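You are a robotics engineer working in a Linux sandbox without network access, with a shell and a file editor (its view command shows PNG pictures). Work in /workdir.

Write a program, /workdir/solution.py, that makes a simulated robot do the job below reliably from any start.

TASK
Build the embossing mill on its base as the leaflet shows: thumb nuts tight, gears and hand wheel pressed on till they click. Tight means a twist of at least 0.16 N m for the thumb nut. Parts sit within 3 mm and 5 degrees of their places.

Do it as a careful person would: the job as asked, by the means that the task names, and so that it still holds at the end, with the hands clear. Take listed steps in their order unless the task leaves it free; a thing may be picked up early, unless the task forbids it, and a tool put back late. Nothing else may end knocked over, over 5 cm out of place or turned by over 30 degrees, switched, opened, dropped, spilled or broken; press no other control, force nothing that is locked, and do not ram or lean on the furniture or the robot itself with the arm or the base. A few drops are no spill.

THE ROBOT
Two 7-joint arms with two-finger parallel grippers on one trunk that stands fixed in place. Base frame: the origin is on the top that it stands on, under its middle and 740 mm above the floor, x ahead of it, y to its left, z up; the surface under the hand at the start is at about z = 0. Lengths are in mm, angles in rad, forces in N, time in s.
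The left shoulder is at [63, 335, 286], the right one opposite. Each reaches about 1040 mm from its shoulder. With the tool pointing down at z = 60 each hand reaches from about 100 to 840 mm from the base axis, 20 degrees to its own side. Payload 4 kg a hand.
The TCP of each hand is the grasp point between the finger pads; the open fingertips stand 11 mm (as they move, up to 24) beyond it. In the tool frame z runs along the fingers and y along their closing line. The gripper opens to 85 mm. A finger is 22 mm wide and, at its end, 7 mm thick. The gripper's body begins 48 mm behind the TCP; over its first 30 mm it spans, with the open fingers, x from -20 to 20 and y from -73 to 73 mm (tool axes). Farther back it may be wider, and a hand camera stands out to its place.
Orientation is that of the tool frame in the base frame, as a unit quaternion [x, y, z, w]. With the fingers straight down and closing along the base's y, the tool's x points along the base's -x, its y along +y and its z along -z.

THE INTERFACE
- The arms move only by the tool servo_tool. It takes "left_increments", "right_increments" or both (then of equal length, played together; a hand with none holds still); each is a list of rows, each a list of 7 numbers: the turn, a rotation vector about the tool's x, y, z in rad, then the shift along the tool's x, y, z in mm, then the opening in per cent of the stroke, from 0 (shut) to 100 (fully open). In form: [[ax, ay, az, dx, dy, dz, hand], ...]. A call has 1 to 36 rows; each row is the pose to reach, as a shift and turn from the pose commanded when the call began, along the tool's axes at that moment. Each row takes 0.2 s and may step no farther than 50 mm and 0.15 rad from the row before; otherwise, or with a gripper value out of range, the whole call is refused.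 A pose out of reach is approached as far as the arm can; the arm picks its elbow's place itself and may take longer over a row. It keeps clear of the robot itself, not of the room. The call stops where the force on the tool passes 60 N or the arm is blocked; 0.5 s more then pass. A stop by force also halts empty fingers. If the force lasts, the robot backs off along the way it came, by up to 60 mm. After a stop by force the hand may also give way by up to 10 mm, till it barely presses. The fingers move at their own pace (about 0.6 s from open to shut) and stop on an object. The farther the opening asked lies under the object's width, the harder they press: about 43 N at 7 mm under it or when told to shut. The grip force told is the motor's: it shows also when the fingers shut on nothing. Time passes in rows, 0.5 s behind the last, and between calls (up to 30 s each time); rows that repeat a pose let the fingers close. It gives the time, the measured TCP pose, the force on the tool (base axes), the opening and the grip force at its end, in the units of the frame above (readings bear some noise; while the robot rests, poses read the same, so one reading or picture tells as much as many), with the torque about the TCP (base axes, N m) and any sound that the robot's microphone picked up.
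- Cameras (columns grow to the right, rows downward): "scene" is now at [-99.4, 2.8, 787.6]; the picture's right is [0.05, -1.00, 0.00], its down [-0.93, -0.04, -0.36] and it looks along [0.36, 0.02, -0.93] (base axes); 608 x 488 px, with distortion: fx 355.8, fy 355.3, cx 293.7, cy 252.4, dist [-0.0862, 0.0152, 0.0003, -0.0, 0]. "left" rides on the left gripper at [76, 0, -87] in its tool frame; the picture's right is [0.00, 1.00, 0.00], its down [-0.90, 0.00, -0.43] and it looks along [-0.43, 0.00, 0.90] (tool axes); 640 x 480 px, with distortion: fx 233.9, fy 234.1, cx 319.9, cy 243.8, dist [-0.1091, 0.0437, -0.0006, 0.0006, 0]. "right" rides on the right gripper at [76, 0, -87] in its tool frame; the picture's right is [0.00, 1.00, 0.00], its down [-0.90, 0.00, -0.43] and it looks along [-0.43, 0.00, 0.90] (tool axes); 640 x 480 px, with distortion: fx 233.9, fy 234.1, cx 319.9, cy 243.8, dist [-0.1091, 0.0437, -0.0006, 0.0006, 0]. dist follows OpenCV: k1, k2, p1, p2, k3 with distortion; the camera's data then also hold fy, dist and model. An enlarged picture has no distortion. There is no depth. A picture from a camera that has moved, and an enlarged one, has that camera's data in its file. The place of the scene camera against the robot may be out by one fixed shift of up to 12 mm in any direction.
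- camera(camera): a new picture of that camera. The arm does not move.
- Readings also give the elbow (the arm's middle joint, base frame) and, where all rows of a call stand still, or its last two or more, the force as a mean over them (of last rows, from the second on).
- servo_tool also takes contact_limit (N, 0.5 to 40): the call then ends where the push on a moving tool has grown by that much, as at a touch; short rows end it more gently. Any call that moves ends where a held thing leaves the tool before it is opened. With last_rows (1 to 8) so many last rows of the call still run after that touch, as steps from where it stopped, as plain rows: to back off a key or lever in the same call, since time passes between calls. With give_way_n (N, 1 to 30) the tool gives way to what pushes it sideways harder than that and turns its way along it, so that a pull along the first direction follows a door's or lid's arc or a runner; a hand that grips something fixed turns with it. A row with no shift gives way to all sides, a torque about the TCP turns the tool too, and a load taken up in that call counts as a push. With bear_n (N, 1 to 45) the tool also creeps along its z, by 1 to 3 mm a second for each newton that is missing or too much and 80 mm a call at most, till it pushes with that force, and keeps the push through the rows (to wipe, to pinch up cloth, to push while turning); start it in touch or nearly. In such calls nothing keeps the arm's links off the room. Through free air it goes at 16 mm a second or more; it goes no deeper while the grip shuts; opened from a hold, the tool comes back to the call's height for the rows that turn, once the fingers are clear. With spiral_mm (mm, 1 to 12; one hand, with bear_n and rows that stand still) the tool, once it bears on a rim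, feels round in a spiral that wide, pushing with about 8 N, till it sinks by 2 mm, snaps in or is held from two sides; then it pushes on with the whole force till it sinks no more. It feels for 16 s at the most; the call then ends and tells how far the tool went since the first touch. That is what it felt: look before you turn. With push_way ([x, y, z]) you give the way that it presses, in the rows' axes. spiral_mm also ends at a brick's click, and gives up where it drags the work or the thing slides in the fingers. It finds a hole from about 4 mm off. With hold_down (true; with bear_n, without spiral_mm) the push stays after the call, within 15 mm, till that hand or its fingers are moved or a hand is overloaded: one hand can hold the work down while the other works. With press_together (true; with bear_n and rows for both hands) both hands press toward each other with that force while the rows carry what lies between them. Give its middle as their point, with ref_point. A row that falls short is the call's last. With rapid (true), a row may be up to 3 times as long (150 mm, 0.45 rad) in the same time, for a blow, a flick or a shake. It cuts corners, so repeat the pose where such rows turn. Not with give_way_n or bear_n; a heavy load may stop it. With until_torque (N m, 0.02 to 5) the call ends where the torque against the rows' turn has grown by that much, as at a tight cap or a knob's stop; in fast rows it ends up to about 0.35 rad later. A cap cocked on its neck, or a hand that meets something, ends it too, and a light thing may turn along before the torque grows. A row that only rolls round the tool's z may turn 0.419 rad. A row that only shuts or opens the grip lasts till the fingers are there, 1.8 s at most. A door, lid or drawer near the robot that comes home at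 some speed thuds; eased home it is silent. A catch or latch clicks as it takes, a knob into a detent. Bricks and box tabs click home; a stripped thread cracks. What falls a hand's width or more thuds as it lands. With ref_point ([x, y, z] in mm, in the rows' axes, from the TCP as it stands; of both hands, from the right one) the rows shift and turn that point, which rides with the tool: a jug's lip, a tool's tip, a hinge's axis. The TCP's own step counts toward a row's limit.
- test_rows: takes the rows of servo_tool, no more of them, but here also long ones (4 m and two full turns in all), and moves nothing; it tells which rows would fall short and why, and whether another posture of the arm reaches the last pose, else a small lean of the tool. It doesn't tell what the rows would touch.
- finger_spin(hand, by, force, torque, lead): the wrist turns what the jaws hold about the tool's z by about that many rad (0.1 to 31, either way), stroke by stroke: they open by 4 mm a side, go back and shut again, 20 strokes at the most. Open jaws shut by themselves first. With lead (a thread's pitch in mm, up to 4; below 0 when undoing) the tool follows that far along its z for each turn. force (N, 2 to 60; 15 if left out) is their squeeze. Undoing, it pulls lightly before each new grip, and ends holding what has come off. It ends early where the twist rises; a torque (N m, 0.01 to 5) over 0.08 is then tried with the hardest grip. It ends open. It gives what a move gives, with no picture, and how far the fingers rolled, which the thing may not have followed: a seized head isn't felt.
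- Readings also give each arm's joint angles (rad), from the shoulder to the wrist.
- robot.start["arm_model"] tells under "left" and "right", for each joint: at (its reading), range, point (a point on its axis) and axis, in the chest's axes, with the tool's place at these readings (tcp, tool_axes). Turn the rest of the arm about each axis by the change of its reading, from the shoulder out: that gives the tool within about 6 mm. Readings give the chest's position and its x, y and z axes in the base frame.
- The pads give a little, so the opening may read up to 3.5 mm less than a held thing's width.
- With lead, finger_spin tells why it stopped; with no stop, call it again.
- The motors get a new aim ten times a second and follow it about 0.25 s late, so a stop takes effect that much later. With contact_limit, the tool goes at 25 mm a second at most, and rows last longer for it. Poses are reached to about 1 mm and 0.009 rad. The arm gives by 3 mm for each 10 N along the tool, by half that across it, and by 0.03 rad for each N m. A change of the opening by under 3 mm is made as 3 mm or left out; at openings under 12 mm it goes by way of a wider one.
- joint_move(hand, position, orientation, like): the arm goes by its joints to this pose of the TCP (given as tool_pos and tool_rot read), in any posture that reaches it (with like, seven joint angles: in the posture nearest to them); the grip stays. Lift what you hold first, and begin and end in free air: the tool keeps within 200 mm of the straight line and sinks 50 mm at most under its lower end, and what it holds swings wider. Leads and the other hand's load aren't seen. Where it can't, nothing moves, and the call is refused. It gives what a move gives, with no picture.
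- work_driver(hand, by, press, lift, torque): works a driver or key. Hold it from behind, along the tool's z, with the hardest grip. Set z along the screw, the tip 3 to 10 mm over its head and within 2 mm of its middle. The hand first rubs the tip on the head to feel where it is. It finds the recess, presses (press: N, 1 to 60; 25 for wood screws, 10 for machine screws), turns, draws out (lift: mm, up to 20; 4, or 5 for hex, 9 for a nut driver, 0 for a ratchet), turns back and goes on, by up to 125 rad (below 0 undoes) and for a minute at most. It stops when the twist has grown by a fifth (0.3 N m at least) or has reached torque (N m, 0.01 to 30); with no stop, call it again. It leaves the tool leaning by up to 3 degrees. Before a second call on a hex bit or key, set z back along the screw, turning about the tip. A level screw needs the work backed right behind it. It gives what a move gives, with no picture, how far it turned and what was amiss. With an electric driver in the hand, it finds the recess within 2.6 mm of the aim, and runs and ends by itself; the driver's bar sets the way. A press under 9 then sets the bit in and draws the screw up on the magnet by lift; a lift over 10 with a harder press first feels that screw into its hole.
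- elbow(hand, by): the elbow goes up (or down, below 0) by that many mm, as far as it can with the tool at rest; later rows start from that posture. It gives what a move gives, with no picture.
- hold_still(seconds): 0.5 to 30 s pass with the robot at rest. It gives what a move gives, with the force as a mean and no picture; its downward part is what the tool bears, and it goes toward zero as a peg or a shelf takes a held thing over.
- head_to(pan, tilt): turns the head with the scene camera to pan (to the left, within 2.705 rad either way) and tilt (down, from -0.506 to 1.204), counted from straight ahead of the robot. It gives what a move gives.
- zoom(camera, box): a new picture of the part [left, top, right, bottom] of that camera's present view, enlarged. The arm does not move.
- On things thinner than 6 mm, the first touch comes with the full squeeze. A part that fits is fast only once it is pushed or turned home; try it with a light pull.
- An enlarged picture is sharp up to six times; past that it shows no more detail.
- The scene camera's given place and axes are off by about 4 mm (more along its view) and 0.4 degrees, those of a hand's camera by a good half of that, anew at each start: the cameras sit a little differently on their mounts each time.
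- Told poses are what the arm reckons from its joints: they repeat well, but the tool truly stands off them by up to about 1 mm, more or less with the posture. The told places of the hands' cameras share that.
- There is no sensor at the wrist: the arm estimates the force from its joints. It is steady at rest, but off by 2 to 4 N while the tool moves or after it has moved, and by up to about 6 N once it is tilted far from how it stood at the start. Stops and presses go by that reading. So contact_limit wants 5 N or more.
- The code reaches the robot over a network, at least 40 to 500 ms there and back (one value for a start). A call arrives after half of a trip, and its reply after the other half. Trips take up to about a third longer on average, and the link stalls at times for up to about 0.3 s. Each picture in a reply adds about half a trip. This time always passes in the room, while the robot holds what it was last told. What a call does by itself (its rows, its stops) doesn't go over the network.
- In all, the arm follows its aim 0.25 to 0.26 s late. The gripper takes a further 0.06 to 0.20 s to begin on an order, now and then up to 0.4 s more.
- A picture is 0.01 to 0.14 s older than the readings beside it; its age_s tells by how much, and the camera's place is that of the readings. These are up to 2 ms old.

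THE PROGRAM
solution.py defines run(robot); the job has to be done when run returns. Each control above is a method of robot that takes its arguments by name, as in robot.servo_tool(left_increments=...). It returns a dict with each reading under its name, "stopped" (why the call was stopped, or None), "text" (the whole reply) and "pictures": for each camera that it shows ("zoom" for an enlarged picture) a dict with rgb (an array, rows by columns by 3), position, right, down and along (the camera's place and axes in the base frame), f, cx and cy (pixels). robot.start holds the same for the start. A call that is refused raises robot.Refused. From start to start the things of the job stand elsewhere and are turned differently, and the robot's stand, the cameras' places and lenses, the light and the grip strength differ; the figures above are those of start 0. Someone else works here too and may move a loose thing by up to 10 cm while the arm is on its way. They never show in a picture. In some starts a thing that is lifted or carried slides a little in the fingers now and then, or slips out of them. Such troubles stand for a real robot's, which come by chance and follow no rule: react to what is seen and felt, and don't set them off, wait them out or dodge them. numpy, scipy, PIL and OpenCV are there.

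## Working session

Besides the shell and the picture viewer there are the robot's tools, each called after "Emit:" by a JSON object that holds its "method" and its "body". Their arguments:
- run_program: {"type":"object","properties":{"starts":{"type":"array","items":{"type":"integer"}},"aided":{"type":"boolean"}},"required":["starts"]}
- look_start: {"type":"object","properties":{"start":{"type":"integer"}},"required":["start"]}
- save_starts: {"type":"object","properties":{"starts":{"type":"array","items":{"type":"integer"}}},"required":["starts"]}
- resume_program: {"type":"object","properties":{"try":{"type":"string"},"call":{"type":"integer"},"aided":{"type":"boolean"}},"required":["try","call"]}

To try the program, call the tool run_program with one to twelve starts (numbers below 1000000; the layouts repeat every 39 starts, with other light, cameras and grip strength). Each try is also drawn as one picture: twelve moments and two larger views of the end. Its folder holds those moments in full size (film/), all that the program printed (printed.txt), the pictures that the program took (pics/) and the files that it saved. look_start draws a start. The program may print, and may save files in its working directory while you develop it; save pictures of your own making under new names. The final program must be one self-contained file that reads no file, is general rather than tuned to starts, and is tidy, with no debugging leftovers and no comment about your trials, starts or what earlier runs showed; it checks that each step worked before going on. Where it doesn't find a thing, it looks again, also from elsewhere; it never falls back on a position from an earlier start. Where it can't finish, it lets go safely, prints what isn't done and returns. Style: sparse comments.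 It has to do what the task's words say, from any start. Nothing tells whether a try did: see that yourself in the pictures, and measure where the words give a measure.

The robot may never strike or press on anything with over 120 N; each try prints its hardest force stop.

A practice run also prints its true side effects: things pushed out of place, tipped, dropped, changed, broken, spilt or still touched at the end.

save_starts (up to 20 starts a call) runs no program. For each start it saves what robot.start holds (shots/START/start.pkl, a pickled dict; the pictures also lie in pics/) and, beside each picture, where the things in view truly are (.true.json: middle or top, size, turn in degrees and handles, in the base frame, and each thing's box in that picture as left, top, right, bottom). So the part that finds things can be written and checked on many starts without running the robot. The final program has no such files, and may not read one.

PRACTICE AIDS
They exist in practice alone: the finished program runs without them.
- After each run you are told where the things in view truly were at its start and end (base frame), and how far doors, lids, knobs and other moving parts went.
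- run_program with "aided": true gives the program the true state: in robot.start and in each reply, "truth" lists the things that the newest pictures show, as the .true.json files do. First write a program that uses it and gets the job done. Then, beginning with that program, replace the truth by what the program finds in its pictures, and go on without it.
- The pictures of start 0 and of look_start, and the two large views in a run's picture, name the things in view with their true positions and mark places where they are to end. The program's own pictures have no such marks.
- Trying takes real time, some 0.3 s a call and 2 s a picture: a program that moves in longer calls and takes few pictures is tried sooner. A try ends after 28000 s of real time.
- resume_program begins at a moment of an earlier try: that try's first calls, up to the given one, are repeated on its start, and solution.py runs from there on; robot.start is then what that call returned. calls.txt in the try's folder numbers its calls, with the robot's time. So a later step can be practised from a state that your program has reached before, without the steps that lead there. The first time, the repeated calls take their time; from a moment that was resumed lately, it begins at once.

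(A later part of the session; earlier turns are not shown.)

```bash
cd /workdir && cat src/70_motion.py src/80_plan.py
```

```text
# ---------------------------------------------------------------- moving and looking

LINK_ROOM, TRAVEL_ROOM, RELEASE_SPARE = 10.0, 15.0, 7.0


class Slipped(Trouble):
    """The held part has left the fingers."""


class Link:
    """The robot, its newest readings and the clicks heard so far."""

    def __init__(self, robot):
        self.robot, self.readings, self.clicks = robot, dict(robot.start), 0

    def __call__(self, control, **arguments):
        try:
            reply = getattr(self.robot, control)(**{k: np.asarray(v).tolist() for k, v in arguments.items()})
        except self.robot.Refused as refusal:
            raise Trouble(f'{control} was refused: {refusal}')
        self.readings.update(reply)
        self.clicks += any(word in str(reply.get('heard')) for word in ('click', 'snap'))
        return reply


class Camera:
    def __init__(self, link, name):
        picture = link.readings['pictures'][name]
        self.link, self.name, self.mount, self.correction = link, name, camera_frame(picture), np.eye(4)
        self.matrix = np.array([[picture['f'], 0, picture['cx']], [0, picture['fy'], picture['cy']], [0, 0, 1]])
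        self.dist, self.size = np.array(picture['dist']), np.array(picture['rgb'].shape[1::-1])

    def view(self, points=None, blockers=(), carrier=np.eye(4)):
        """An enlarged picture that takes in the points as far as it can, or the whole field."""
        lo, hi = np.zeros(2), self.size
        if points is not None:
            local = carry(inv(carrier @ self.mount), points)
            local[:, 2] = np.maximum(local[:, 2], 0.55 * norm(local[:, :2], axis=1))
            pixels = cv2.projectPoints(local, 0 * Z, 0 * Z, self.matrix, self.dist)[0][:, 0]
            lo, hi = np.clip([pixels.min(0), pixels.max(0)], 0, self.size)
            extent = self.size * np.clip(((hi - lo) / self.size).max(), 1 / 6, 1)
            lo = np.clip((lo + hi - extent) / 2, 0, self.size - extent)
            hi = lo + extent
        picture = self.link('zoom', camera=self.name, box=np.r_[lo, hi].astype(int))['pictures']['zoom']
        return View(picture, self.correction, blockers)


def round_about(centre, radius):
    angles = spaced(0, 2 * pi, 0.5)
    return centre + radius * np.c_[np.cos(angles), np.sin(angles), 0 * angles]


def raised(pose, level):
    return shift(0, 0, max(0.0, level - pose[2, 3])) @ pose


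def sweep_room(points, poses, obstacles, limit):
    """The least distance from the obstacles and from the bench top, for points that ride along the poses."""
    cloud = np.vstack([carry(T, points) for T in poses])
    return distances(cloud, obstacles, limit).min(), cloud[:, 2].min()


class Arm:
    def __init__(self, link, side, world):
        start = link.readings
        self.link, self.side, self.world, self.other = link, side, world, None
        self.chain = Chain(start['arm_model'][side], frame(np.array(start['chest axes']).T, start['chest position']))
        self.camera = Camera(link, side)
        self.camera.mount = inv(self.tool) @ self.camera.mount
        self.opening, self.load, self.held, self.parked, self.setbacks = 85.0, None, None, False, []

    def read(self, what):
        return np.array(self.link.readings[f'{self.side}_{what}'])

    @property
    def tool(self):
        return frame(Rotation.from_quat(self.read('tool_rot')).as_matrix(), self.read('tool_pos'))

    @property
    def q(self):
        return self.read('joint angles')

    @property
    def gap(self):
        return float(np.clip(self.read('finger_gap'), 0, 85))

    def bodies(self):
        return [self.chain.column(), *self.chain.links(self.q), (hand_shape(round(self.gap)), self.tool)]

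    def obstacles(self, but=None, whole=True):
        """What this arm has to keep off; unless whole, the other arm is taken to be parked."""
        return self.world.obstacles(but or self.load) + (self.other.bodies() if whole else self.other.chain.stood_up())

    def look(self, points, mill=True):
        blockers = self.bodies() + self.other.bodies() + self.world.mast + self.world.furniture + self.world.built * mill
        return self.camera.view(points, blockers, self.tool)

    def viewpoint(self, target, turned, distance):
        pose = shift(target) @ turned
        return pose @ shift(-self.camera.mount[:3, 3] - distance * unit(Z - 0.25 * X))

    def play(self, poses, opening=None, settle=0, **options):
        """Runs through the poses; tells whether the last was reached. Only with options may the arm stop early."""
        self.opening, self.parked = self.opening if opening is None else min(opening, 85.0), False
        ahead = list(poses) or [self.tool]
        goal = ahead[-1]
        ahead += [goal] * settle
        while ahead:
            batch, ahead = ahead[:36], ahead[36:]
            steps = [inv(self.tool) @ T for T in batch]
            rows = [np.r_[rotvec(T), T[:3, 3], max(self.opening, 0) / 0.85] for T in steps]
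            stopped = self.link('servo_tool', **{f'{self.side}_increments': rows}, **options)['stopped']
            self.check_load()
            if self.load is None and 'left the tool' in str(stopped):
                # What the fingertips only pushed on counts as held, so its parting ends the call.
                rest = batch[int(np.argmin([apart(self.tool, T) + 300 * angle(self.tool, T) for T in batch])):] + ahead
                ahead, stopped = line(self.tool, rest[0]) + rest[1:], None
            elif stopped:
                break
        reached = apart(self.tool, goal) < 4 and angle(self.tool, goal) < 0.04
        if not reached and not options and (stopped or not self.straight(goal, settle=1, contact_limit=20)):
            raise Trouble(f'the {self.side} arm fell short: {stopped}')
        return reached and not stopped

    def check_load(self):
        if self.load is not None:
            self.load.pose = self.tool @ self.held
            if self.gap < self.opening + 3.5:
                name, self.load = self.load.kind.name, None
                raise Slipped(f'the {name} left the fingers')

    def straight(self, *ends, step=45.0, **options):
        return self.play(line(self.tool, *ends, step=step), **options)

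    def grip(self, opening):
        self.play([], opening, contact_limit=40)

    def let_go(self, away):
        self.load = None
        self.grip(self.gap + RELEASE_SPARE)
        self.straight(shift(away) @ self.tool, settle=1)

    def sight_load(self):
        """Finds how the part sits in the fingers, in which it may have slid or turned; tells how well it is seen."""
        kind, tool, found = self.load.kind, self.tool, []
        pose = self.load.pose = tool @ self.held
        view = self.camera.view(self.load.surround(1.3), [(hand_shape(round(self.gap), True), tool)] + self.world.built, tool)
        pads, sigma = tool @ shift(0, 0, 15), [4, 0.8, 4, 0.006, 0.08, 0.006, 0.1 if kind.round else 1e-4]
        starts = sorted(itertools.product((0, 6, -6, 12, -12, 18, -18), (0, 7, -6), (0, 0.15, -0.15, 0.32, -0.32)), key=lambda s: norm(np.multiply(s, (1, 1, 45))))
        for tried, (dx, dz, pivot) in enumerate(starts, 1):
            for look in kind.lookalikes if kind.round else HALF_TURN[:1]:
                def poses(x):
                    return [pads @ nudge(x) @ shift(dx, 0, dz) @ turn(Y * pivot) @ inv(pads) @ pose @ look @ turn(Z * x[6])]

                fitted = poses(align([view], kind.detail, poses, sigma, [4.5, 3.5, 3, 2, 1.5, 1, 0.6][2 * (tried == 1):]))[0]
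                slide = norm(carry(fitted, kind.shape.mid) - carry(pose, kind.shape.mid)) + 45 * norm(np.cross(fitted[:3, 2], pose[:3, 2]))
                score, share = edge_score(view, kind.detail, fitted)
                found.append((score * min(1, 0.4 + 0.75 * share) - 0.003 * slide, fitted))
            score, best = max(found, key=lambda f: f[0])
            if score > {1: 0.78, 12: 0.7, 45: 0.62}.get(tried, 1):
                break
        if score > 0.4:
            self.load.pose, self.held = best, inv(tool) @ best
        return score

    def room(self, poses, gap):
        return min(sweep_room(hand_shape(round(gap)).skin[::3], poses, self.obstacles(whole=False) + [self.chain.column()], 25))

    def press(self, way, force, opening=None, **options):
        """Pushes along the way with the force; tells how far the tool got."""
        start = self.tool
        self.play([start] * 3, opening, bear_n=force, push_way=way @ start[:3, :3], **options)
        return (self.tool - start)[:3, 3] @ way

    def options(self, first, then, obstacles, spare=0.0):
        """Postures at the first pose from which the arm can go straight on through the others, and what each costs."""
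        q = self.chain.postures(first)
        if not len(q):
            return q, np.zeros(0)
        track = self.chain.follow(q, line(first, *then, step=60))
        room = self.chain.clearance(track, obstacles).min(1)
        free = (room > LINK_ROOM + spare) & (self.chain.margin(track).min(1) > spare / 150)
        return q[free], self.chain.awkward(track[free, -1]) + np.maximum(45 - room[free], 0) / 40

    def router(self):
        return Router(self, self.gap, self.obstacles(), self.load and (self.load.kind.shape, self.held))

    def travel(self, goal, then=(), opening=None):
        if opening is not None and abs(opening - self.gap) > 3:
            free = [pose for _, pose in self.router().lifts(self.tool) if self.room([pose], opening) > 5]
            if free and apart(free[0], self.tool) > 1:
                self.straight(free[0])
            self.grip(opening)
        self.play(self.router().rows(goal, then), settle=2)

    def park(self):
        """Stands the arm up, above the other one's work and out of the head's view."""
        inward = -np.sign(self.chain.shoulder[1])
        for bearing, lean in itertools.product((0.0, 0.5 * inward, -0.5 * inward), (-0.1, 0.1)):
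            if not self.parked:
                q = np.r_[bearing * self.chain.sign[0], lean, 0, 0.9, 0, 1.2, np.clip(self.q[6], -2.2, 2.2)]
                with contextlib.suppress(Trouble):
                    self.travel(self.chain.fk(q)[0][0])
                    self.parked = True


class Router:
    """Finds rows up, over and down to a goal that keep the hand and the links free and leave the moves after it open."""

    def __init__(self, arm, gap, obstacles, load=None):
        self.arm, self.chain, self.obstacles = arm, arm.chain, obstacles
        self.solid = obstacles + [arm.chain.column()]
        self.hand = self.body = hand_shape(round(gap)).skin[::3]
        if load:
            self.body = np.vstack([self.hand, carry(load[1], load[0].skin[::3])])
        self.least = np.clip(arm.chain.clearance(arm.q, obstacles) - 2, -0.5, LINK_ROOM)

    def lifts(self, pose):
        """Poses straight above this one with the hand in the open, and what each costs."""
        found, below = [], pose
        least = min(sweep_room(self.hand, [pose], self.solid, 3)[0] - 2, 1)
        for level in [pose[2, 3]] + [z for z in (90, 120, 150, 200, 250, 320, 420) if z > pose[2, 3] + 10]:
            lifted = raised(pose, level)
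            if sweep_room(self.hand, [below] + line(below, lifted, step=20), self.solid, 3)[0] < least:
                break
            room, lowest = sweep_room(self.body, [lifted], self.solid, 20)
            if min(room, lowest) > TRAVEL_ROOM:
                found.append(((level - pose[2, 3]) / 300 + max(70 - lowest, 0) / 25, lifted))
            below = lifted
        return found

    def landings(self, goal, then, spare=0.0):
        """Cost, posture and pose of the ways to come down to the goal and go on from it."""
        lifts = self.lifts(goal) if sweep_room(self.hand, [goal], self.solid, 3)[0] > 1 else ()
        return [(cost + more, q, end) for cost, end in lifts for q, more in zip(*self.arm.options(end, [goal, *then], self.obstacles, spare))]

    def leg(self, start, q, posture, end=None):
        """Rows that follow the tool as the joints go evenly to the posture; None where the hand would not be free."""
        steps = np.linspace(q, posture, 25)
        T = self.chain.fk(steps)[0]
        rows = np.r_[0, np.cumsum(np.maximum(apart(T[:-1], T[1:]) / 44, angle(T[:-1], T[1:]) / 0.13) + 1e-6)]
        at = np.linspace(0, rows[-1], 2 * int(rows[-1]) + 3)
        T = self.chain.fk(np.stack([np.interp(at, rows, joint) for joint in steps.T], 1))[0]
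        if min(sweep_room(self.body, T[1:-1], self.solid, 20)) > TRAVEL_ROOM - 1:
            return line(start, *T[2:-1:2], T[-1] if end is None else end)

    def follow(self, q, poses):
        track = self.chain.follow(q, poses)[0]
        if self.chain.clearance(track, self.obstacles).min() > self.least:
            return track[-1]

    def attempts(self, nodes, targets):
        """Pairs of a reached place and a target posture: the direct ones, then ones from ever new places on random detours."""
        def cost(node, target):
            return node[0] + target[0] + 0.3 * np.abs(target[1] - node[1]).max()

        yield from sorted(itertools.product(nodes, targets), key=lambda pair: cost(*pair))[:60]
        rng = np.random.default_rng(0)
        for _ in range(500):
            spent, q, start, rows = min((nodes[i] for i in rng.integers(len(nodes), size=2)), key=lambda n: n[0])
            toward = rng.uniform(0, 0.7) * (targets[rng.integers(len(targets))][1] - q)
            step = rng.uniform(0.4, 1.2) * rng.normal((0, -0.1, 0, -0.15, 0, 0.1, 0), (0.5, 0.25, 0.5, 0.25, 0.6, 0.5, 0.6))
            leg = self.leg(start, q, np.clip(q + toward + step, self.chain.lo + 0.2, self.chain.hi - 0.2))
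            q = self.follow(q, leg) if leg else None
            if q is not None:
                nodes.append((spent + len(leg) / 20, q, leg[-1], rows + leg))
                yield nodes[-1], min(targets, key=lambda target: cost(nodes[-1], target) + rng.uniform(0, 1.5))

    def rows(self, goal, then):
        arm, chain, nodes, targets, found = self.arm, self.chain, [], self.landings(goal, then), []
        if not targets:
            raise Trouble(f'the {arm.side} hand has no room')
        for cost, start in self.lifts(arm.tool):
            q = self.follow(arm.q, line(arm.tool, start))
            if q is not None:
                nodes.append((cost, q, start, line(arm.tool, start)))
        for (spent, q, start, rows), (_, posture, end) in self.attempts(nodes or [(0, arm.q, arm.tool, [])], targets):
            leg = self.leg(start, q, posture, end)
            q = None if leg is None else self.follow(q, leg + line(end, goal) + line(goal, *then, step=60))
            if q is not None:
                awkward, wanted = chain.awkward(np.array([q, posture]))
                found.append((awkward + (len(rows) + len(leg)) / 40, rows + leg + line(end, goal)))
                if awkward < wanted + 0.6 or len(found) > 5:
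                    break
        if not found:
            raise Trouble(f'the {arm.side} arm has no free way')
        return min(found, key=lambda f: f[0])[1]


# ---------------------------------------------------------------- choosing a grasp

TILTS = np.radians([0, 10, -10, 20, -20, 29, -29, 37, -37, 45, -45, 53, -53])
SLIDES, BITES = np.array([0, 3, -3, 6, -6, 9, -9, 15, -15, 22, -22, 30, -30.0]), np.array([19, 14, 10, 6, 2.5])
LOOK_HEIGHT, HOVER, LINK_SPARE = 85.0, 18.0, 4.0
Grasp = collections.namedtuple('Grasp', 'cost pose width')
Plan = collections.namedtuple('Plan', 'cost arm thing grasp pick opening seat twin release')


def grasps(kind, pose, thorough):
    """Tool poses, in the part's own frame, that take it from above as it lies; the soundest first."""
    found, back, centre = [], inv(pose), carry(pose, kind.shape.mid)
    floor = max(0.0, carry(pose, kind.shape.corners)[:, 2].min()) + (1.5 if thorough else kind.bare)
    for pinch in kind.pinches:
        axis, points = pose[:3, :3] @ pinch.axis, carry(pose, pinch.points)
        if abs(axis[2]) > 0.35:
            continue
        middle, full = points.mean(0), None
        for tilt, y in itertools.product(TILTS, (axis, -axis)):
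            z = unit(y * y[2] - Z)
            R = np.c_[np.cross(y, z), y, z] @ turn(Y * tilt)[:3, :3]
            u, _, w = ((points - middle) @ R).T
            under = np.abs(u - SLIDES[:, None]) < 10.6
            first = np.where(under, w, 1e3).min(1)
            lowest = middle[2] + SLIDES * R[2, 0] - 11 * abs(R[2, 0]) - (pinch.width / 2 + 14) * abs(R[2, 1]) - floor
            depth = np.minimum(first[:, None] + BITES, lowest[:, None] / -R[2, 2])
            held = under[:, None] & (w < depth[..., None])
            count = held.sum(-1)
            full = full or count[0, 2]
            mean_u, mean_w = (held @ v / np.maximum(count, 1) for v in (u, w))
            lever = (middle + mean_u[..., None] * R[:, 0] + mean_w[..., None] * R[:, 2] - centre) @ np.cross(y, z)
            cost = abs(tilt) + 1.5 * abs(axis[2]) + np.abs(lever) / 12 + np.abs(mean_u - SLIDES[:, None]) / 20
            cost += np.maximum(8 - (depth - mean_w), 0) / 8 + 1.5 * np.maximum(1 - count / max(full, 1), 0)
            cost[(count < 0.3 * max(full, 1)) | (depth - mean_w < 1.8) | (np.diff(depth, prepend=np.inf) == 0)] = np.inf
            for i, j in np.argwhere(cost < min(cost.min() + 2.5 - 3 * min(abs(tilt), 0.7) + 9 * thorough, 9)):
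                tool = frame(R, middle + SLIDES[i] * R[:, 0] + (depth[i, j] - fingertip(pinch.width)) * R[:, 2])
                found.append(Grasp(cost[i, j], back @ tool, pinch.width))
    return sorted(found, key=lambda g: g.cost)


class Planner:
    """Weighs ways for one arm to bring one thing to one of several places."""

    def __init__(self, arm, thing, thorough=False):
        self.arm, self.thing, self.kind, self.thorough, self.known = arm, thing, thing.kind, thorough, {}
        self.obstacles = arm.obstacles(but=thing, whole=False)
        self.solid = self.obstacles + [arm.chain.column()]

    def remembered(self, function, pose, grain, *more):
        key = function.__name__, np.round(pose[:3] / (0.02, 0.02, 0.02, grain) + 0.013).astype(int).tobytes(), *more
            self.known[key] = function(pose, *more)

    def strain(self, pose, way):
        """The least cost of a posture that brings the tool down to the pose, the last stretch along the way."""
        before = shift(way) @ pose
        costs = self.arm.options(raised(before, 120 if self.thorough else 200), [before, pose], self.obstacles, LINK_SPARE)[1]
        setbacks = sum(apart(T, pose) < 40 and angle(T, pose) < 0.5 for T in self.arm.setbacks)
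        return costs.min(initial=np.inf) + 1.5 * setbacks if setbacks < 3 else np.inf

    def room(self, poses, gap, more=()):
        room, lowest = sweep_room(hand_shape(round(gap)).skin, poses, self.solid + list(more), 8)
        return room if lowest > 0.5 else -1

    def pick(self, grasp):
        """The cost of taking the thing so, and the opening to come with."""
        tool = self.thing.pose @ grasp.pose
        cost = self.remembered(self.strain, tool, 25, (0, 0, LOOK_HEIGHT))
        best = np.inf, None
        if cost == np.inf or hand_shape(round(grasp.width), True).distance(carry(inv(tool), self.thing.points)).min() < -2:
            return best
        for spare in (16, 8, 5) if self.thorough else (16, 8):
            gap = min(grasp.width + spare, 85)
            room = self.room([tool], gap)
            if room > 1.5 and self.room([shift(0, 0, h) @ tool for h in (0, 5, 10, 18)], gap, [self.thing.body]) > 1.5:
                room = min(room, self.room([shift(0, 0, h) @ tool for h in (10, 22, 36, 55, 80, 110)], gap))
                if room > 1.5:
                    best = min(best, (cost + 0.2 * max(6 - room, 0) + (16 - spare) / 20, gap), key=lambda b: b[0])
                if room >= 6:
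                    break
        return best

    def place(self, tool, width, axis, entry, drop):
        """The cost of leaving the thing with this pose of the tool, and how far short of it the fingers have to let go."""
        axis, gap = np.array(axis), width + RELEASE_SPARE
        strain = self.remembered(self.strain, tool, 25, tuple(np.round(axis * (entry + HOVER)))) if tool[2, 2] < 0.05 else np.inf
        if strain == np.inf or self.room([shift(axis * drop) @ tool], gap) < 1:
            return np.inf, None
        release = 0.0
        while (room := self.room([shift(axis * release) @ tool], gap)) < 1:
            release = min(drop, release + max(1.2 - room, 0.7))
        way = [shift(axis * h) @ tool for h in np.r_[np.arange(release + 8, entry, 16), entry + HOVER]]
        if self.room(way + [shift(0, 0, h) @ way[-1] for h in (25, 60, 110)], gap) < 1:
            return np.inf, None
        return strain + 0.06 * release + 0.1 * max(3 - room, 0), release

    def places(self, grasp, seats, twins, drop):
        """(cost, seat, twin) wherever the hand would come from above and keep off the bench; the cheapest first."""
        tools = (np.array(seats)[:, None] @ np.array(twins) @ grasp.pose).reshape(-1, 4, 4)
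        lowest = tools[:, 2, 3] + (tools[:, 2, :3] @ hand_shape(round(grasp.width + RELEASE_SPARE)).corners.T).min(1) + drop
        costs = 0.3 * np.abs(tools[:, 2, 1]) + 0.03 * angle(tools, self.thing.pose @ grasp.pose)
        fit = np.flatnonzero((tools[:, 2, 2] < 0.05) & (np.abs(tools[:, 2, 1]) < 0.75) & (lowest > 0.5))
        return [(costs[i], seats[i // len(twins)], twins[i % len(twins)]) for i in sorted(fit, key=costs.take)]

    def placing(self, grasp, places, entry, drop):
        """The cheapest (cost, seat, twin, release) for a grasp."""
        best = np.inf, None, None, None
        for least, seat, twin in places:
            if least < best[0] - 0.2:
                cost, release = self.remembered(self.place, seat @ twin @ grasp.pose, 0.7, grasp.width, tuple(np.round(seat[:3, 2], 3)), entry, drop)
                best = min(best, (cost + least, seat, twin, release), key=lambda b: b[0])
        return best

    def reachable(self, plan, entry):
        coming = Router(self.arm, plan.opening, self.obstacles + [self.thing.body])
        going = Router(self.arm, plan.grasp.width, self.obstacles, (self.kind.shape, inv(plan.grasp.pose)))
        over, down = (plan.seat @ shift(0, 0, h) @ plan.twin @ plan.grasp.pose for h in (entry + HOVER, plan.release))
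        return coming.landings(shift(0, 0, LOOK_HEIGHT) @ plan.pick, [plan.pick], LINK_SPARE) and going.landings(over, [down], LINK_SPARE)

    def plan(self, seats, twins, entry, drop, bound=np.inf):
        best, now, enough = None, self.arm.tool, np.inf
        for grasp in grasps(self.kind, self.thing.pose, self.thorough):
            if grasp.cost >= min(bound, enough):
                break
            tool = self.thing.pose @ grasp.pose
            cost = grasp.cost + 0.1 * angle(now, tool) * (not self.arm.parked)
            places = self.places(grasp, seats, twins, drop)
            if not places or cost + self.remembered(self.strain, tool, 25, (0, 0, LOOK_HEIGHT)) >= bound:
                continue
            if self.room([tool], min(grasp.width + 6, 85)) < 1:
                continue
            there, *where = self.placing(grasp, places, entry, drop)
            here, opening = self.pick(grasp) if cost + there < bound else (np.inf, None)
            plan = Plan(cost + there + here, self.arm, self.thing, grasp, tool, opening, *where)
            if plan.cost < bound and self.reachable(plan, entry):
                best, bound, enough = plan, plan.cost, min(enough, grasp.cost + 0.5)
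        return best

    def sweeps(self, way, length):
        """(cost, arm, start, end) for the shut fingertips to come down behind the thing and push it along the way."""
        points, middle = self.thing.points, self.thing.middle
        tight = min(distances(points, self.solid, 3).min(), 0) - 1
        if distances(points + np.arange(10, length + 1, 10)[:, None, None] * way, self.solid, 3).min() < tight:
            return
        rear = ((points - middle) @ way)[np.abs((points - middle) @ np.cross(Z, way)) < 16].min()
        for standoff, roll, tilt in itertools.product((16, 26), rolls(Z, 4), (0, 0.5, -0.5)):
            tips = (middle + (rear - standoff) * way) * (1, 1, 0) + Z * (max(points[:, 2].min(), 0) + 3 + 11 * abs(tilt))
            start = shift(tips) @ roll @ upright(np.arctan2(way[1], way[0]), tilt) @ shift(0, 0, -fingertip(0))
            end = shift(way * (length + standoff - 10)) @ start
            down, up = ([shift(0, 0, h) @ T for h in (0, 10, 22, 36, 55, 80, 110)] for T in (start, end))
            if self.room(down, 0, [self.thing.body]) > 1.5 and self.room(line(start, end, step=10) + up, 0) > 1.5:
                costs = self.arm.options(shift(0, 0, LOOK_HEIGHT) @ start, [start, end], self.obstacles, LINK_SPARE)[1]
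                yield from ((cost + abs(tilt) + self.arm.parked, self.arm, start, end) for cost in np.sort(costs)[:1])
```

```bash
cd /workdir && cat src/85_fit.py
```

```text
# ---------------------------------------------------------------- seating a part

class Fitting:
    """Slides the held part onto its seat; heights count from there, along the way it comes in."""

    def __init__(self, plan, seat):
        self.plan, self.seat, self.arm, self.thing, self.kind = plan, seat, plan.arm, plan.thing, plan.thing.kind
        self.world, self.place = plan.arm.world, plan.arm.world.mill @ seat

    @property
    def axis(self):
        return self.place[:3, 2]

    @property
    def height(self):
        return (inv(self.place) @ self.arm.tool @ self.arm.held @ inv(self.plan.twin))[2, 3]

    def tool_at(self, height):
        return self.place @ shift(0, 0, height) @ self.plan.twin @ inv(self.arm.held)

    def sight_seat(self):
        """The seat as this hand sees it from here, which takes out the arm's own small errors."""
        view = self.arm.look(carry(self.world.mill, BASE.shape.corners), mill=False)
        others = self.world.built[1:] + [self.thing.body]
        mill = fit_pose([view], BASE.shape, self.world.mill, [1, 1, 0.7, 0.002, 0.002, 0.004], [2.5, 2, 1.5, 1, 0.6], others=others)
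        self.place = mill @ self.seat

    def advance(self, target, slack, step, force):
        """Goes down to the target, feeling round for the way where the part stands on an edge above the slack."""
        for feel in (True, True, False):
            if self.height > target + 1:
                free = self.height > self.kind.entry + 1
                goal = self.tool_at(target) if free else shift(self.axis * (target - self.height)) @ self.arm.tool
                self.arm.straight(*[self.tool_at(self.kind.entry + 0.5)] * bool(free), goal, step=step, contact_limit=force)
            if self.height < slack:
                return True
            if feel:
                self.arm.press(-self.axis, 9, spiral_mm=3)
        return False

    def enter(self):
        end, slack = self.plan.release + 0.4, max(self.plan.release, self.kind.drop) + 2.5
        first = max(end, self.kind.entry - 20)
        return self.advance(first, max(first + 2.5, slack), 4, 8) and self.advance(end, slack, 45, 15)

    def withdraw(self):
        return self.axis * (self.kind.entry + HOVER - self.height)

    def offset(self):
        """How far from its seat the part is seen to be."""
        shape, thing, found = self.kind.shape, self.thing, []
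        view = self.arm.look(thing.surround(1.4), mill=False)
        others, seated = [body for body in self.world.built if body[1] is not thing.pose], self.place @ self.plan.twin
        for height in (0, 4, 9, 15):
            pose = fit_pose([view], shape, shift(self.axis * height) @ seated, [1, 1, 2, 0.02, 0.02, 0.01], [2.5, 2, 1.5, 1, 0.6], self.place, others)
            found.append((edge_score(view, shape, pose, others)[0] - 0.04 * (height > 0), pose))
        score, pose = max(found, key=lambda f: f[0])
        return score, inv(self.place) @ pose @ inv(self.plan.twin)

    def landed(self):
        """Whether a part that has left the fingers over its seat has slid on by itself."""
        if self.height < self.kind.entry - 6:
            return True
        score, offset = self.offset() if apart(self.arm.tool, self.tool_at(self.kind.entry)) < 40 else (0, None)
        return score > 0.55 and norm(offset[:2, 3]) < 4

    def adapt(self):
        """Fits the plan to how the part really sits in the fingers."""
        plan, grasp, drop = self.plan, self.plan.grasp._replace(pose=inv(self.arm.held)), self.kind.drop + 3
        if apart(grasp.pose, plan.grasp.pose) > 2.5 or angle(grasp.pose, plan.grasp.pose) > 0.05:
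            planner, twins = Planner(self.arm, self.thing), [T for T in self.kind.twins if angle(T, plan.twin) < 0.4]
            cost, _, twin, release = planner.placing(grasp, planner.places(grasp, [plan.seat], twins, drop), self.kind.entry, drop)
            if cost == np.inf:
                raise Trouble(f'the {self.kind.name} has slid too far in the fingers')
            self.plan = plan._replace(grasp=grasp, twin=twin, release=release)

    def insert(self):
        arm, kind = self.arm, self.kind
        self.adapt()
        arm.travel(self.tool_at(kind.entry + HOVER), [self.tool_at(self.plan.release)])
        for _ in range(3):
            arm.sight_load()
            self.adapt()
            self.sight_seat()
            arm.straight(self.tool_at(kind.entry + HOVER), self.tool_at(kind.entry + 5), settle=1)
            if self.enter():
                return
            arm.straight(shift(self.withdraw()) @ arm.tool, settle=1)
        raise Trouble(f'the {kind.name} does not go onto its seat')

    def pushes(self):
        """Openings and tool poses that bring the fingertips near the middle of the part's face, as the tool is turned and otherwise."""
        arm, shape = self.arm, self.kind.shape
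        face = shape.solids[0].hi[2] if self.kind.round else shape.box.hi[2]
        others = [self.place @ turn(Z * roll) @ turn(Y * (pi + tilt)) for roll in spaced(0, 2 * pi, 0.4) for tilt in (0, 0.4, -0.4, 0.75, -0.75)]
        for T in [arm.tool] + sorted((T for T in others if T[2, 2] < 0.05), key=lambda T: angle(T, arm.tool) + T[:3, 2] @ self.axis):
            turned, found, obstacles = frame(T[:3, :3]), [], arm.obstacles()
            for gap, x, y in itertools.product((16, 24, 0), (0, 3, -3, 6, -6), (0, 3, -3, 6, -6)):
                tips = carry(turned, [(side, 0, fingertip(gap)) for side in (-11, 11)])
                leading = np.average(tips, 0, np.exp(-tips @ self.axis))
                aside = np.cross(self.axis, np.cross(carry(turned, (x, y, 0)), self.axis))
                pose = shift(carry(self.place, (face + 3.5) * Z) - leading + aside) @ turned
                room = min(sweep_room(hand_shape(gap).skin, [shift(self.axis * h) @ pose for h in (0, 6, 12, 20, 28)], obstacles, 5))
                if room > 1:
                    found.append((np.hypot(x, y) / 3 + 3 * max(2.2 - room, 0) + 0.02 * abs(gap - 16), gap, pose))
            for _, gap, pose in sorted(found, key=lambda f: f[0])[:4:2]:
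                clear = shift(self.axis * (max(shape.box.hi[2], self.kind.entry) - 6)) @ pose
                if angle(T, arm.tool) < 0.05 or len(arm.options(clear, [pose], obstacles)[0]):
                    yield gap, clear, pose

    def push(self, gap, clear, pose):
        arm = self.arm

        def back():
            return shift(self.axis * max((clear - arm.tool)[:3, 3] @ self.axis, 0)) @ arm.tool

        if angle(arm.tool, pose) < 0.05:
            arm.straight(back(), clear)
            arm.grip(gap)
        else:
            arm.travel(clear, [pose], gap)
        arm.straight(shift(self.axis * -2) @ pose, step=5, contact_limit=7)
        self.bear()
        for _ in range(3):
            if arm.straight(back(), settle=1, contact_limit=20):
                break

    def bear(self):
        self.arm.press(-self.axis, 10)

    def home(self):
        score, offset = self.offset()
        return score < 0.55 or offset[2, 3] < 3.5

    def finish(self):
        self.arm.let_go(self.withdraw())
        if self.home():
            return True
        for push in itertools.islice(self.pushes(), 4):
            try:
                self.push(*push)
            except Trouble as trouble:
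                print(f'{trouble}; trying another way')
            if self.home():
                return True
        return False

    def run(self):
        try:
            self.insert()
        except Slipped:
            if not self.landed():
                raise
        self.thing.seat = self.seat
        self.thing.pose = self.world.mill @ self.seat @ self.plan.twin
        self.arm.load = None
        return self.finish()


class Screwing(Fitting):
    def enter(self):
        """A nut that is on its post stops where the thread begins."""
        return self.advance(1.5, THREAD + 3, 3, 6) and self.height > THREAD / 2

    @property
    def square(self):
        """Whether the fingers hold the nut so that they can spin it."""
        grasp = inv(self.arm.held)
        tips = carry(grasp, fingertip(self.arm.gap) * Z)
        return self.arm.gap > self.plan.grasp.width - 4 and grasp[2, 2] < -0.9993 and norm(tips[:2]) < 3 and 3 < tips[2] < 11

    def take_square(self):
        self.arm.let_go(self.withdraw())
        width, found = self.plan.grasp.width, []
        grasp = Grasp(0, shift(0, 0, NUT.bare + fingertip(width)) @ upright(0), width)
        for arm in (self.arm, self.arm.other):
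            planner = Planner(arm, self.thing)
            cost, _, twin, _ = planner.placing(grasp, planner.places(grasp, [self.plan.seat], NUT.twins, 0), NUT.entry, 0)
            found.append((cost + 2 * arm.parked, arm, twin))
        cost, arm, twin = min(found, key=lambda f: f[0])
        if cost == np.inf:
            raise Trouble('no hand can spin the nut')
        self.arm, self.plan, arm.held = arm, self.plan._replace(grasp=grasp, twin=twin), inv(grasp.pose)
        arm.other.park()
        arm.travel(self.tool_at(NUT.entry + HOVER), [self.tool_at(0)], width + 12)
        self.sight_seat()
        arm.straight(self.tool_at(NUT.entry + HOVER), self.tool_at(THREAD), contact_limit=9)
        arm.grip(width - 11)

    def spin(self, by):
        """Turns the nut on; tells whether it met the twist."""
        reply = self.arm.link('finger_spin', hand=self.arm.side, by=by, lead=PITCH, torque=TWIST)
        self.arm.opening = self.arm.gap
        return 'twist' in str(reply['stopped'])

    def finish(self):
        if not self.square:
            self.take_square()
        self.arm.press(-self.axis, 5)
        tight = any(self.spin(4 * pi) and self.spin(pi / 2) for _ in range(7))
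        self.arm.straight(shift(self.withdraw()) @ self.arm.tool, settle=1)
        return self.home() and tight


class Clicking(Fitting):
    """The grip only slides the part on; the fingertips then push on its face till it clicks."""

    def __init__(self, plan, seat):
        super().__init__(plan, seat)
        self.clicks = self.arm.link.clicks

    def enter(self):
        return self.advance(0, 5, 4, 8)

    def home(self):
        return self.arm.link.clicks > self.clicks

    def bear(self):
        for force in (24, 35, 45):
            if not self.home():
                self.arm.press(-self.axis, force)
        if not self.home():
            self.arm.straight(shift(self.axis * -3) @ self.arm.tool, step=0.5, settle=2, contact_limit=10)


FITTINGS = {NUT: Screwing, YELLOW_GEAR: Clicking, BLUE_GEAR: Clicking, WHEEL: Clicking}
```

```bash
cd /workdir && cat src/90_job.py
```

```text
# ---------------------------------------------------------------- the job

class Job:
    def __init__(self, robot):
        self.link = Link(robot)
        self.world = World(robot.start['head pan, tilt'][0])
        self.head = Camera(self.link, 'scene')
        self.arms = left, right = [Arm(self.link, side, self.world) for side in ('left', 'right')]
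        left.other, right.other = right, left
        self.fresh, self.doubts = [], []

    def overview(self, points=None, furnished=True):
        blockers = self.world.mast + [body for arm in self.arms for body in arm.bodies()]
        return self.head.view(points, blockers + (self.world.furniture + self.world.built) * furnished)

    def use(self, arm):
        arm.other.park()
        return arm

    def circle(self, arm, offset):
        """Pictures of the bare base from all round."""
        mill = self.world.mill
        bearing = np.arctan2(*(mill[:3, 3] - arm.chain.shoulder)[1::-1]) + pi
        way = 1 if (arm.q[6] * arm.chain.sign[6] > 0) else -1
        for yaw, tilt, distance in ((-2.3, 0, 330), (-0.8, 0.3, 270), (0.8, -0.2, 290), (2.3, 0.15, 260)):
            try:
                arm.travel(arm.viewpoint(carry(mill, 40 * Z), upright(bearing + way * yaw + offset, tilt), distance))
            except Trouble:
                continue
            yield arm.look(carry(mill, BASE.shape.corners * 1.1), mill=False)

    def calibrate(self, arm):
        """Fits the hand camera's true seat, and the base, to that hand's pictures."""
        views = []
        for offset in (0.0, 0.4, -0.4):
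            views += self.circle(arm, offset)
            found = hand_eye(views, self.world.mill)
            if found:
                arm.camera.correction, self.world.mill = found
                for view in views:
                    view.pose = view.told @ arm.camera.correction
                return views
        raise Trouble(f'the base does not fit the pictures of the {arm.side} hand')

    def prepare(self):
        world = self.world
        whole = self.overview(furnished=False)
        world.mill = world.find_base(whole)
        close = self.overview(carry(world.mill, BASE.shape.corners * 1.3), False)
        world.mill = seen = fit_pose([close], BASE.shape, world.mill, [4, 4, 4, 0.005, 0.005, 0.02], [4, 3, 2, 1.5])
        world.face_triangle([close])
        world.find_room(whole)
        for arm in reversed(self.arms):
            world.face_triangle(self.calibrate(self.use(arm)))
        self.arms[0].park()
        seen = min((seen @ T for T in HALF_TURN), key=lambda T: norm(rotvec(inv(T) @ world.mill)))
        self.head.correction = inv(close.told) @ world.mill @ inv(seen) @ close.told
        world.find_room(self.overview(furnished=False))
        self.survey()
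        rollers = [t.pose for t in world.things if t.kind in (PLAIN_ROLLER, PATTERNED_ROLLER)]
        if len(rollers) == 2 and norm(rollers[0][:3, 3] - rollers[1][:3, 3]) < 90:
            middle = (rollers[0][:2, 3] + rollers[1][:2, 3]) / 2
            world.furniture.append((CRADLE, frame(rollers[0][:3, :3], (*middle, 0))))

    def survey(self):
        world = self.world
        (front, right), (back, left) = world.bench
        patches = [carry(world.mill, (x, y, 0)) for x in spaced(front, back, 400) for y in spaced(right, left, 400)]
        views = [self.overview(round_about(p, 270)) for p in patches]
        world.update(views, world.mill[:3, 3], 1000)
        return views

    def inspect(self, arm, place, radius, stray=None):
        view = arm.look(round_about(place, radius))
        self.fresh = self.world.update([view], place, radius, stray)
        return view

    def confirm(self, arm, thing):
        """Looks for a thing from where the hand is: at its place, then round about and lying otherwise, then leaning or perched."""
        def well_seen():
            return sum(t.score > 1.15 for t in self.world.known(thing.kind) if t is not thing)

        before = well_seen()
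        self.inspect(arm, thing.middle, 120)
        for stray in (None, thing.kind)[:1 + (thing.kind in self.world.upset)]:
            if well_seen() <= before:
                self.world.upset.add(thing.kind)
                self.inspect(arm, thing.middle, 230, stray)
        self.world.forget(thing)

    def revisit(self, thing):
        arm = self.peer(thing.middle)
        self.world.forget(thing)
        if arm:
            self.confirm(arm, thing)

    def cheapest(self, things, *target):
        best = None
        for thorough in (False, True):
            for arm, thing in itertools.product(sorted(self.arms, key=lambda a: a.parked), sorted(things, key=lambda t: t not in self.fresh)):
                # Parts close to the mill go first, since they get harder to reach as it grows.
                aside = np.clip(distances(thing.points, self.world.built[:1], 50).min(), 10, 50) / 25
                extra = 0.6 * arm.parked + 1.2 * (arm.parked or thing not in self.fresh) + 2 * max(1.3 - thing.score, 0) + aside
                plan = Planner(arm, thing, thorough).plan(*target, bound=best.cost - extra if best else np.inf)
                best = plan._replace(cost=plan.cost + extra) if plan else best
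            if best:
                return best

    def seating(self, things, seats):
        kind = things[0].kind
        return self.cheapest(things, [self.world.mill @ seat for seat in seats], kind.twins, kind.entry, kind.drop)

    def laying(self, thing, rest, places):
        return self.cheapest([thing], places, thing.kind.laid(rest), 20, 0)

    def discomfort(self, spots, thing):
        """How ill places on the bench suit the hands for taking the thing from there."""
        obstacles = self.world.obstacles(thing) + [arm.chain.column() for arm in self.arms]
        low, high = (distances(spots * (1, 1, 0) + z * Z, obstacles, 250) - thing.kind.shape.radius for z in (10, 100))
        near, far = np.sort([norm(spots[:, :2] - arm.chain.shoulder[:2], axis=1) for arm in self.arms], 0)
        cost = np.maximum(70 - low, 0) / 10 + np.maximum(150 - high, 0) / 40 + np.maximum(np.abs(near - 420) - 100, 0) / 25
        return cost + np.clip(far - 560, 0, 150) / 300 + 100 * ~self.world.over_bench(spots, 90)

    def clearings(self, thing):
        """Two open places on the bench, handy for the arms, as frames turned all round."""
        spots = np.array([(x, y, 0) for x in range(150, 600, 25) for y in range(-500, 501, 25)], float)
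        way = norm((spots - thing.middle)[:, :2], axis=1)
        cost = self.discomfort(spots, thing) + way / 400 + (way < 40)
        first = spots[cost.argmin()]
        second = spots[np.argmin(cost + 100 * (norm(spots - first, axis=1) < 150))]
        return [shift(spot) @ T for spot in (first, second) for T in rolls(Z, 8)]

    def leads_on(self, plan, seats):
        """Whether the thing, laid as planned, could be brought to a seat or turned nearer to upright."""
        thing, pose = plan.thing, plan.thing.pose
        thing.pose = plan.seat @ plan.twin
        rest = thing.kind.rest_of(thing.pose)
        onward = self.seating([thing], seats) or (rest and self.laying(thing, min(rest - 1, 1), self.clearings(thing)))
        thing.pose = pose
        return bool(onward)

    def regrasp(self, thing, seats):
        now = thing.kind.rest_of(thing.pose)
        for rest in sorted({0, min(now, 1), now}):
            places = self.clearings(thing)
            while len(places) > 10 and (plan := self.laying(thing, rest, places)):
                if self.leads_on(plan, seats):
                    return plan
                places = [place for place in places if place is not plan.seat]

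    def choose(self, kind, seats):
        """A plan that brings a part of this kind to one of the seats or, failing that, to a better place on the bench."""
        things = sorted(self.world.known(kind), key=lambda t: t not in self.fresh)
        plan = self.seating(things, seats)
        if plan:
            return plan, min(seats, key=lambda s: norm(self.world.mill @ s - plan.seat))
        return next(filter(None, (self.regrasp(thing, seats) for thing in things)), None), None

    def shove(self, thing):
        """Pushes a thing that no hand can take to a more open place."""
        moves = np.array([length * T[:3, 0] for length in (40, 80, 120) for T in rolls(Z, 16)])
        planners = [Planner(arm, thing) for arm in self.arms]
        for move in moves[np.argsort(self.discomfort(thing.middle + moves, thing) + norm(moves, axis=1) / 200)]:
            sweeps = [sweep for planner in planners for sweep in planner.sweeps(unit(move), norm(move))]
            for _, arm, start, end in sorted(sweeps, key=lambda s: s[0])[:2]:
                try:
                    self.use(arm).travel(shift(0, 0, LOOK_HEIGHT) @ start, [start, end], 0)
                except Trouble:
                    continue
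                if arm.straight(start, contact_limit=9):
                    arm.straight(end, contact_limit=15)
                    thing.pose = shift((arm.tool - start)[:3, 3]) @ thing.pose
                arm.straight(*[shift(h * Z - 4 * unit(move)) @ arm.tool for h in (1, LOOK_HEIGHT)])
                self.world.upset.add(thing.kind)
                return self.revisit(thing)
        raise Hopeless(f'no hand can take the {thing.kind.name}')

    def search(self, kind, count=1):
        """Looks for a missing part from the head, then with the hands: first where the head cannot see, then everywhere."""
        world, stray = self.world, kind if kind in self.world.upset else None
        world.upset.add(kind)
        for arm in self.arms:
            arm.park()
        spots = world.spots(35, 30)
        spots = spots[distances(spots, world.furniture + world.mast + [a.chain.column() for a in self.arms] + world.built[:1], 20) > 15]
        shown = np.any([view.shows(spots) for view in self.survey()], 0)
        if stray and len(world.known(kind)) < count and (arm := self.peer(carry(world.mill, POST_TOP * Z))):
            self.inspect(arm, carry(world.mill, 60 * Z), 180, stray)
        near = norm(spots[:, None] - spots, axis=2)
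        for unseen in ((near[~shown] < 45).any(0), np.ones(len(spots), bool)):
            while unseen.any() and len(world.known(kind)) < count:
                worth = (near[:, unseen] < 130).sum(1) * unseen * np.exp(-(norm(spots - world.mill[:3, 3], axis=1) / 400) ** 2)
                best = worth.argmax()
                arm = self.peer(spots[best])
                if arm:
                    unseen &= ~(self.inspect(arm, spots[best], 230, stray).shows(spots) & (near[best] < 170))
                unseen &= near[best] > 60
        if not world.known(kind):
            raise Hopeless(f'no {kind.name} is to be found')

    def peer(self, place):
        """Brings a hand's camera to where it sees the place; returns that arm, if there is one."""
        blockers = self.world.mast + self.world.furniture + self.world.built + [arm.chain.column() for arm in self.arms]
        around, found = round_about(place, 35), []
        for arm, tilt, yaw in itertools.product(self.arms, (0, -0.3, -0.6), spaced(-pi, pi, 0.7)):
            pose = arm.viewpoint(place, upright(yaw, tilt), 320)
            costs = arm.options(pose, [], arm.obstacles(whole=False))[1]
            eye = carry(pose, arm.camera.mount[:3, 3])
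            hidden = np.any([shape.hides(carry(inv(T), around), carry(inv(T), eye), 0) for shape, T in blockers], 0).mean()
            if len(costs) and hidden < 0.7 and arm.room([shift(0, 0, h) @ pose for h in range(0, 120, 30)], 85) > 20:
                found.append((costs.min() + 4 * hidden - tilt + 0.6 * arm.parked + 0.15 * angle(arm.tool, pose), arm, pose))
        for _, arm, pose in sorted(found, key=lambda f: f[0])[:5]:
            try:
                self.use(arm).travel(pose, opening=85)
                return arm
            except Trouble:
                continue

    def approach(self, kind, seats):
        """Brings a hand over a part and looks at it from close by; returns the plan for it, and its seat."""
        self.fresh = []
        for _ in range(10):
            if not self.world.known(kind):
                self.search(kind)
            plan, seat = self.choose(kind, seats)
            if plan is None:
                thing = min(self.world.known(kind), key=lambda t: t not in self.fresh)
                (self.shove if thing in self.fresh else self.revisit)(thing)
                continue
            arm, above = plan.arm, shift(0, 0, LOOK_HEIGHT) @ plan.pick
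            if plan.thing in self.fresh and apart(arm.tool, above) < 50 and angle(arm.tool, above) < 0.4:
                return plan, seat
            try:
                self.use(arm).travel(above, [plan.pick], plan.opening)
            except Trouble as trouble:
                print(f'{trouble}; trying another way')
                arm.setbacks.append(plan.pick)
                continue
            self.confirm(arm, plan.thing)
        raise Trouble(f'the {kind.name} cannot be approached')

    def take(self, plan):
        arm, thing, pick = plan.arm, plan.thing, plan.pick
        above = shift(0, 0, LOOK_HEIGHT) @ pick
        over = thing.kind.height(thing.pose) + 8 - carry(pick, hand_shape(round(plan.opening)).corners)[:, 2].min()
        aside = apart(arm.tool, above) > 4 or angle(arm.tool, above) > 0.05
        arm.straight(*[above] * bool(aside), shift(0, 0, over) @ pick, opening=plan.opening)
        if not arm.straight(pick, contact_limit=9):
            raise Trouble(f'something is in the way of the fingers at the {thing.kind.name}')
        arm.grip(max(plan.grasp.width - 11, 0))
        if abs(arm.gap - plan.grasp.width + 1) > 3.5:
            raise Trouble(f'the fingers did not close on the {thing.kind.name}')
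        arm.load, arm.held = thing, inv(plan.grasp.pose)
        if arm.sight_load() < 0.4 and not arm.setbacks:
            arm.load = None
            raise Trouble(f'the {thing.kind.name} is not where the fingers expected it')

    def set_down(self, plan):
        arm, place = plan.arm, plan.seat @ plan.twin
        arm.travel(shift(0, 0, 30) @ place @ inv(arm.held), [place @ inv(arm.held)])
        arm.sight_load()
        arm.straight(shift(0, 0, 10) @ place @ inv(arm.held))
        arm.straight(shift(0, 0, -1.5) @ place @ inv(arm.held), step=2, contact_limit=6)
        arm.let_go(70 * Z)

    def unload(self, arm):
        """Puts what the hand holds back on the bench."""
        thing = arm.load
        if thing.points[:, 2].min() < 10 and thing.overlap(self.world.built) < 0:
            return arm.let_go(70 * Z)
        arm.sight_load()
        kind, grasp, planner = thing.kind, Grasp(0, inv(arm.held), arm.gap), Planner(arm, thing)
        for rest in sorted(range(len(kind.rests)), key=lambda i: (i > 0, i != kind.rest_of(thing.pose))):
            cost, *where = planner.placing(grasp, planner.places(grasp, self.clearings(thing), kind.laid(rest), 6), 20, 6)
            if cost < np.inf:
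                return self.set_down(Plan(cost, arm, thing, grasp, None, None, *where))
        raise Trouble(f'there is no place to put the {kind.name} down')

    def recover(self, plan):
        """Frees the hand after a mishap and looks where the part now is."""
        arm, thing = plan.arm, plan.thing
        self.world.upset.add(thing.kind)
        if arm.load:
            self.unload(arm)
        elif arm.room([arm.tool], arm.gap) < TRAVEL_ROOM or arm.tool[2, 3] < 90:
            arm.grip(max(arm.opening, plan.opening))
            arm.straight(shift(0, 0, 70) @ arm.tool, contact_limit=20)
        count = len([t for t in self.world.known(thing.kind) if t is not thing]) + 1
        thing.pose = shift(0, 0, 15 - thing.middle[2]) @ thing.pose
        self.revisit(thing)
        if len(self.world.known(thing.kind)) < count:
            self.search(thing.kind, count)

    def fit(self, kind, seats):
        """Brings one part of the kind onto one of the seats; tells whether it was found to sit right."""
        plan = None
        for arm in self.arms:
            arm.setbacks = []
        for _ in range(16):
            try:
                if plan:
                    self.recover(plan)
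                    plan = None
                plan, seat = self.approach(kind, seats)
                self.take(plan)
                if seat is not None:
                    return FITTINGS.get(kind, Fitting)(plan, seat).run()
                self.set_down(plan)
                plan = None
            except Trouble as trouble:
                print(f'{trouble}; trying again')
                if plan and plan.thing.seat is not None:
                    return False
                if plan and not isinstance(trouble, Slipped):
                    plan.arm.setbacks.append(plan.seat @ plan.twin @ plan.grasp.pose if plan.arm.load else plan.pick)
        raise Hopeless(f'the {kind.name} could not be fitted')

    def open_seats(self, seats):
        return [s for s in seats if not any(t.seat is s for t in self.world.things)]

    def build(self):
        self.prepare()
        for kind, seats in STEPS:
            for _ in seats:
                if not self.fit(kind, self.open_seats(seats)):
                    self.doubts.append(kind.name)

    def clear_hands(self):
        for arm in self.arms:
            try:
                if arm.load:
                    self.unload(arm)
                arm.park()
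            except Trouble as trouble:
                print(trouble)


def run(robot):
    job = Job(robot)
    try:
        job.build()
    except (Trouble, Hopeless) as trouble:
        print(f'Stopped: {trouble}.')
    job.clear_hands()
    missing = [f'{len(job.open_seats(seats))} x {kind.name}' for kind, seats in STEPS if job.open_seats(seats)]
    for heading, names in (('Not fitted', missing), ('Not found to be fully home', job.doubts)):
        if names:
            print(f'{heading}: {", ".join(names)}.')
    if not missing and not job.doubts:
        print('The mill is built.')
```

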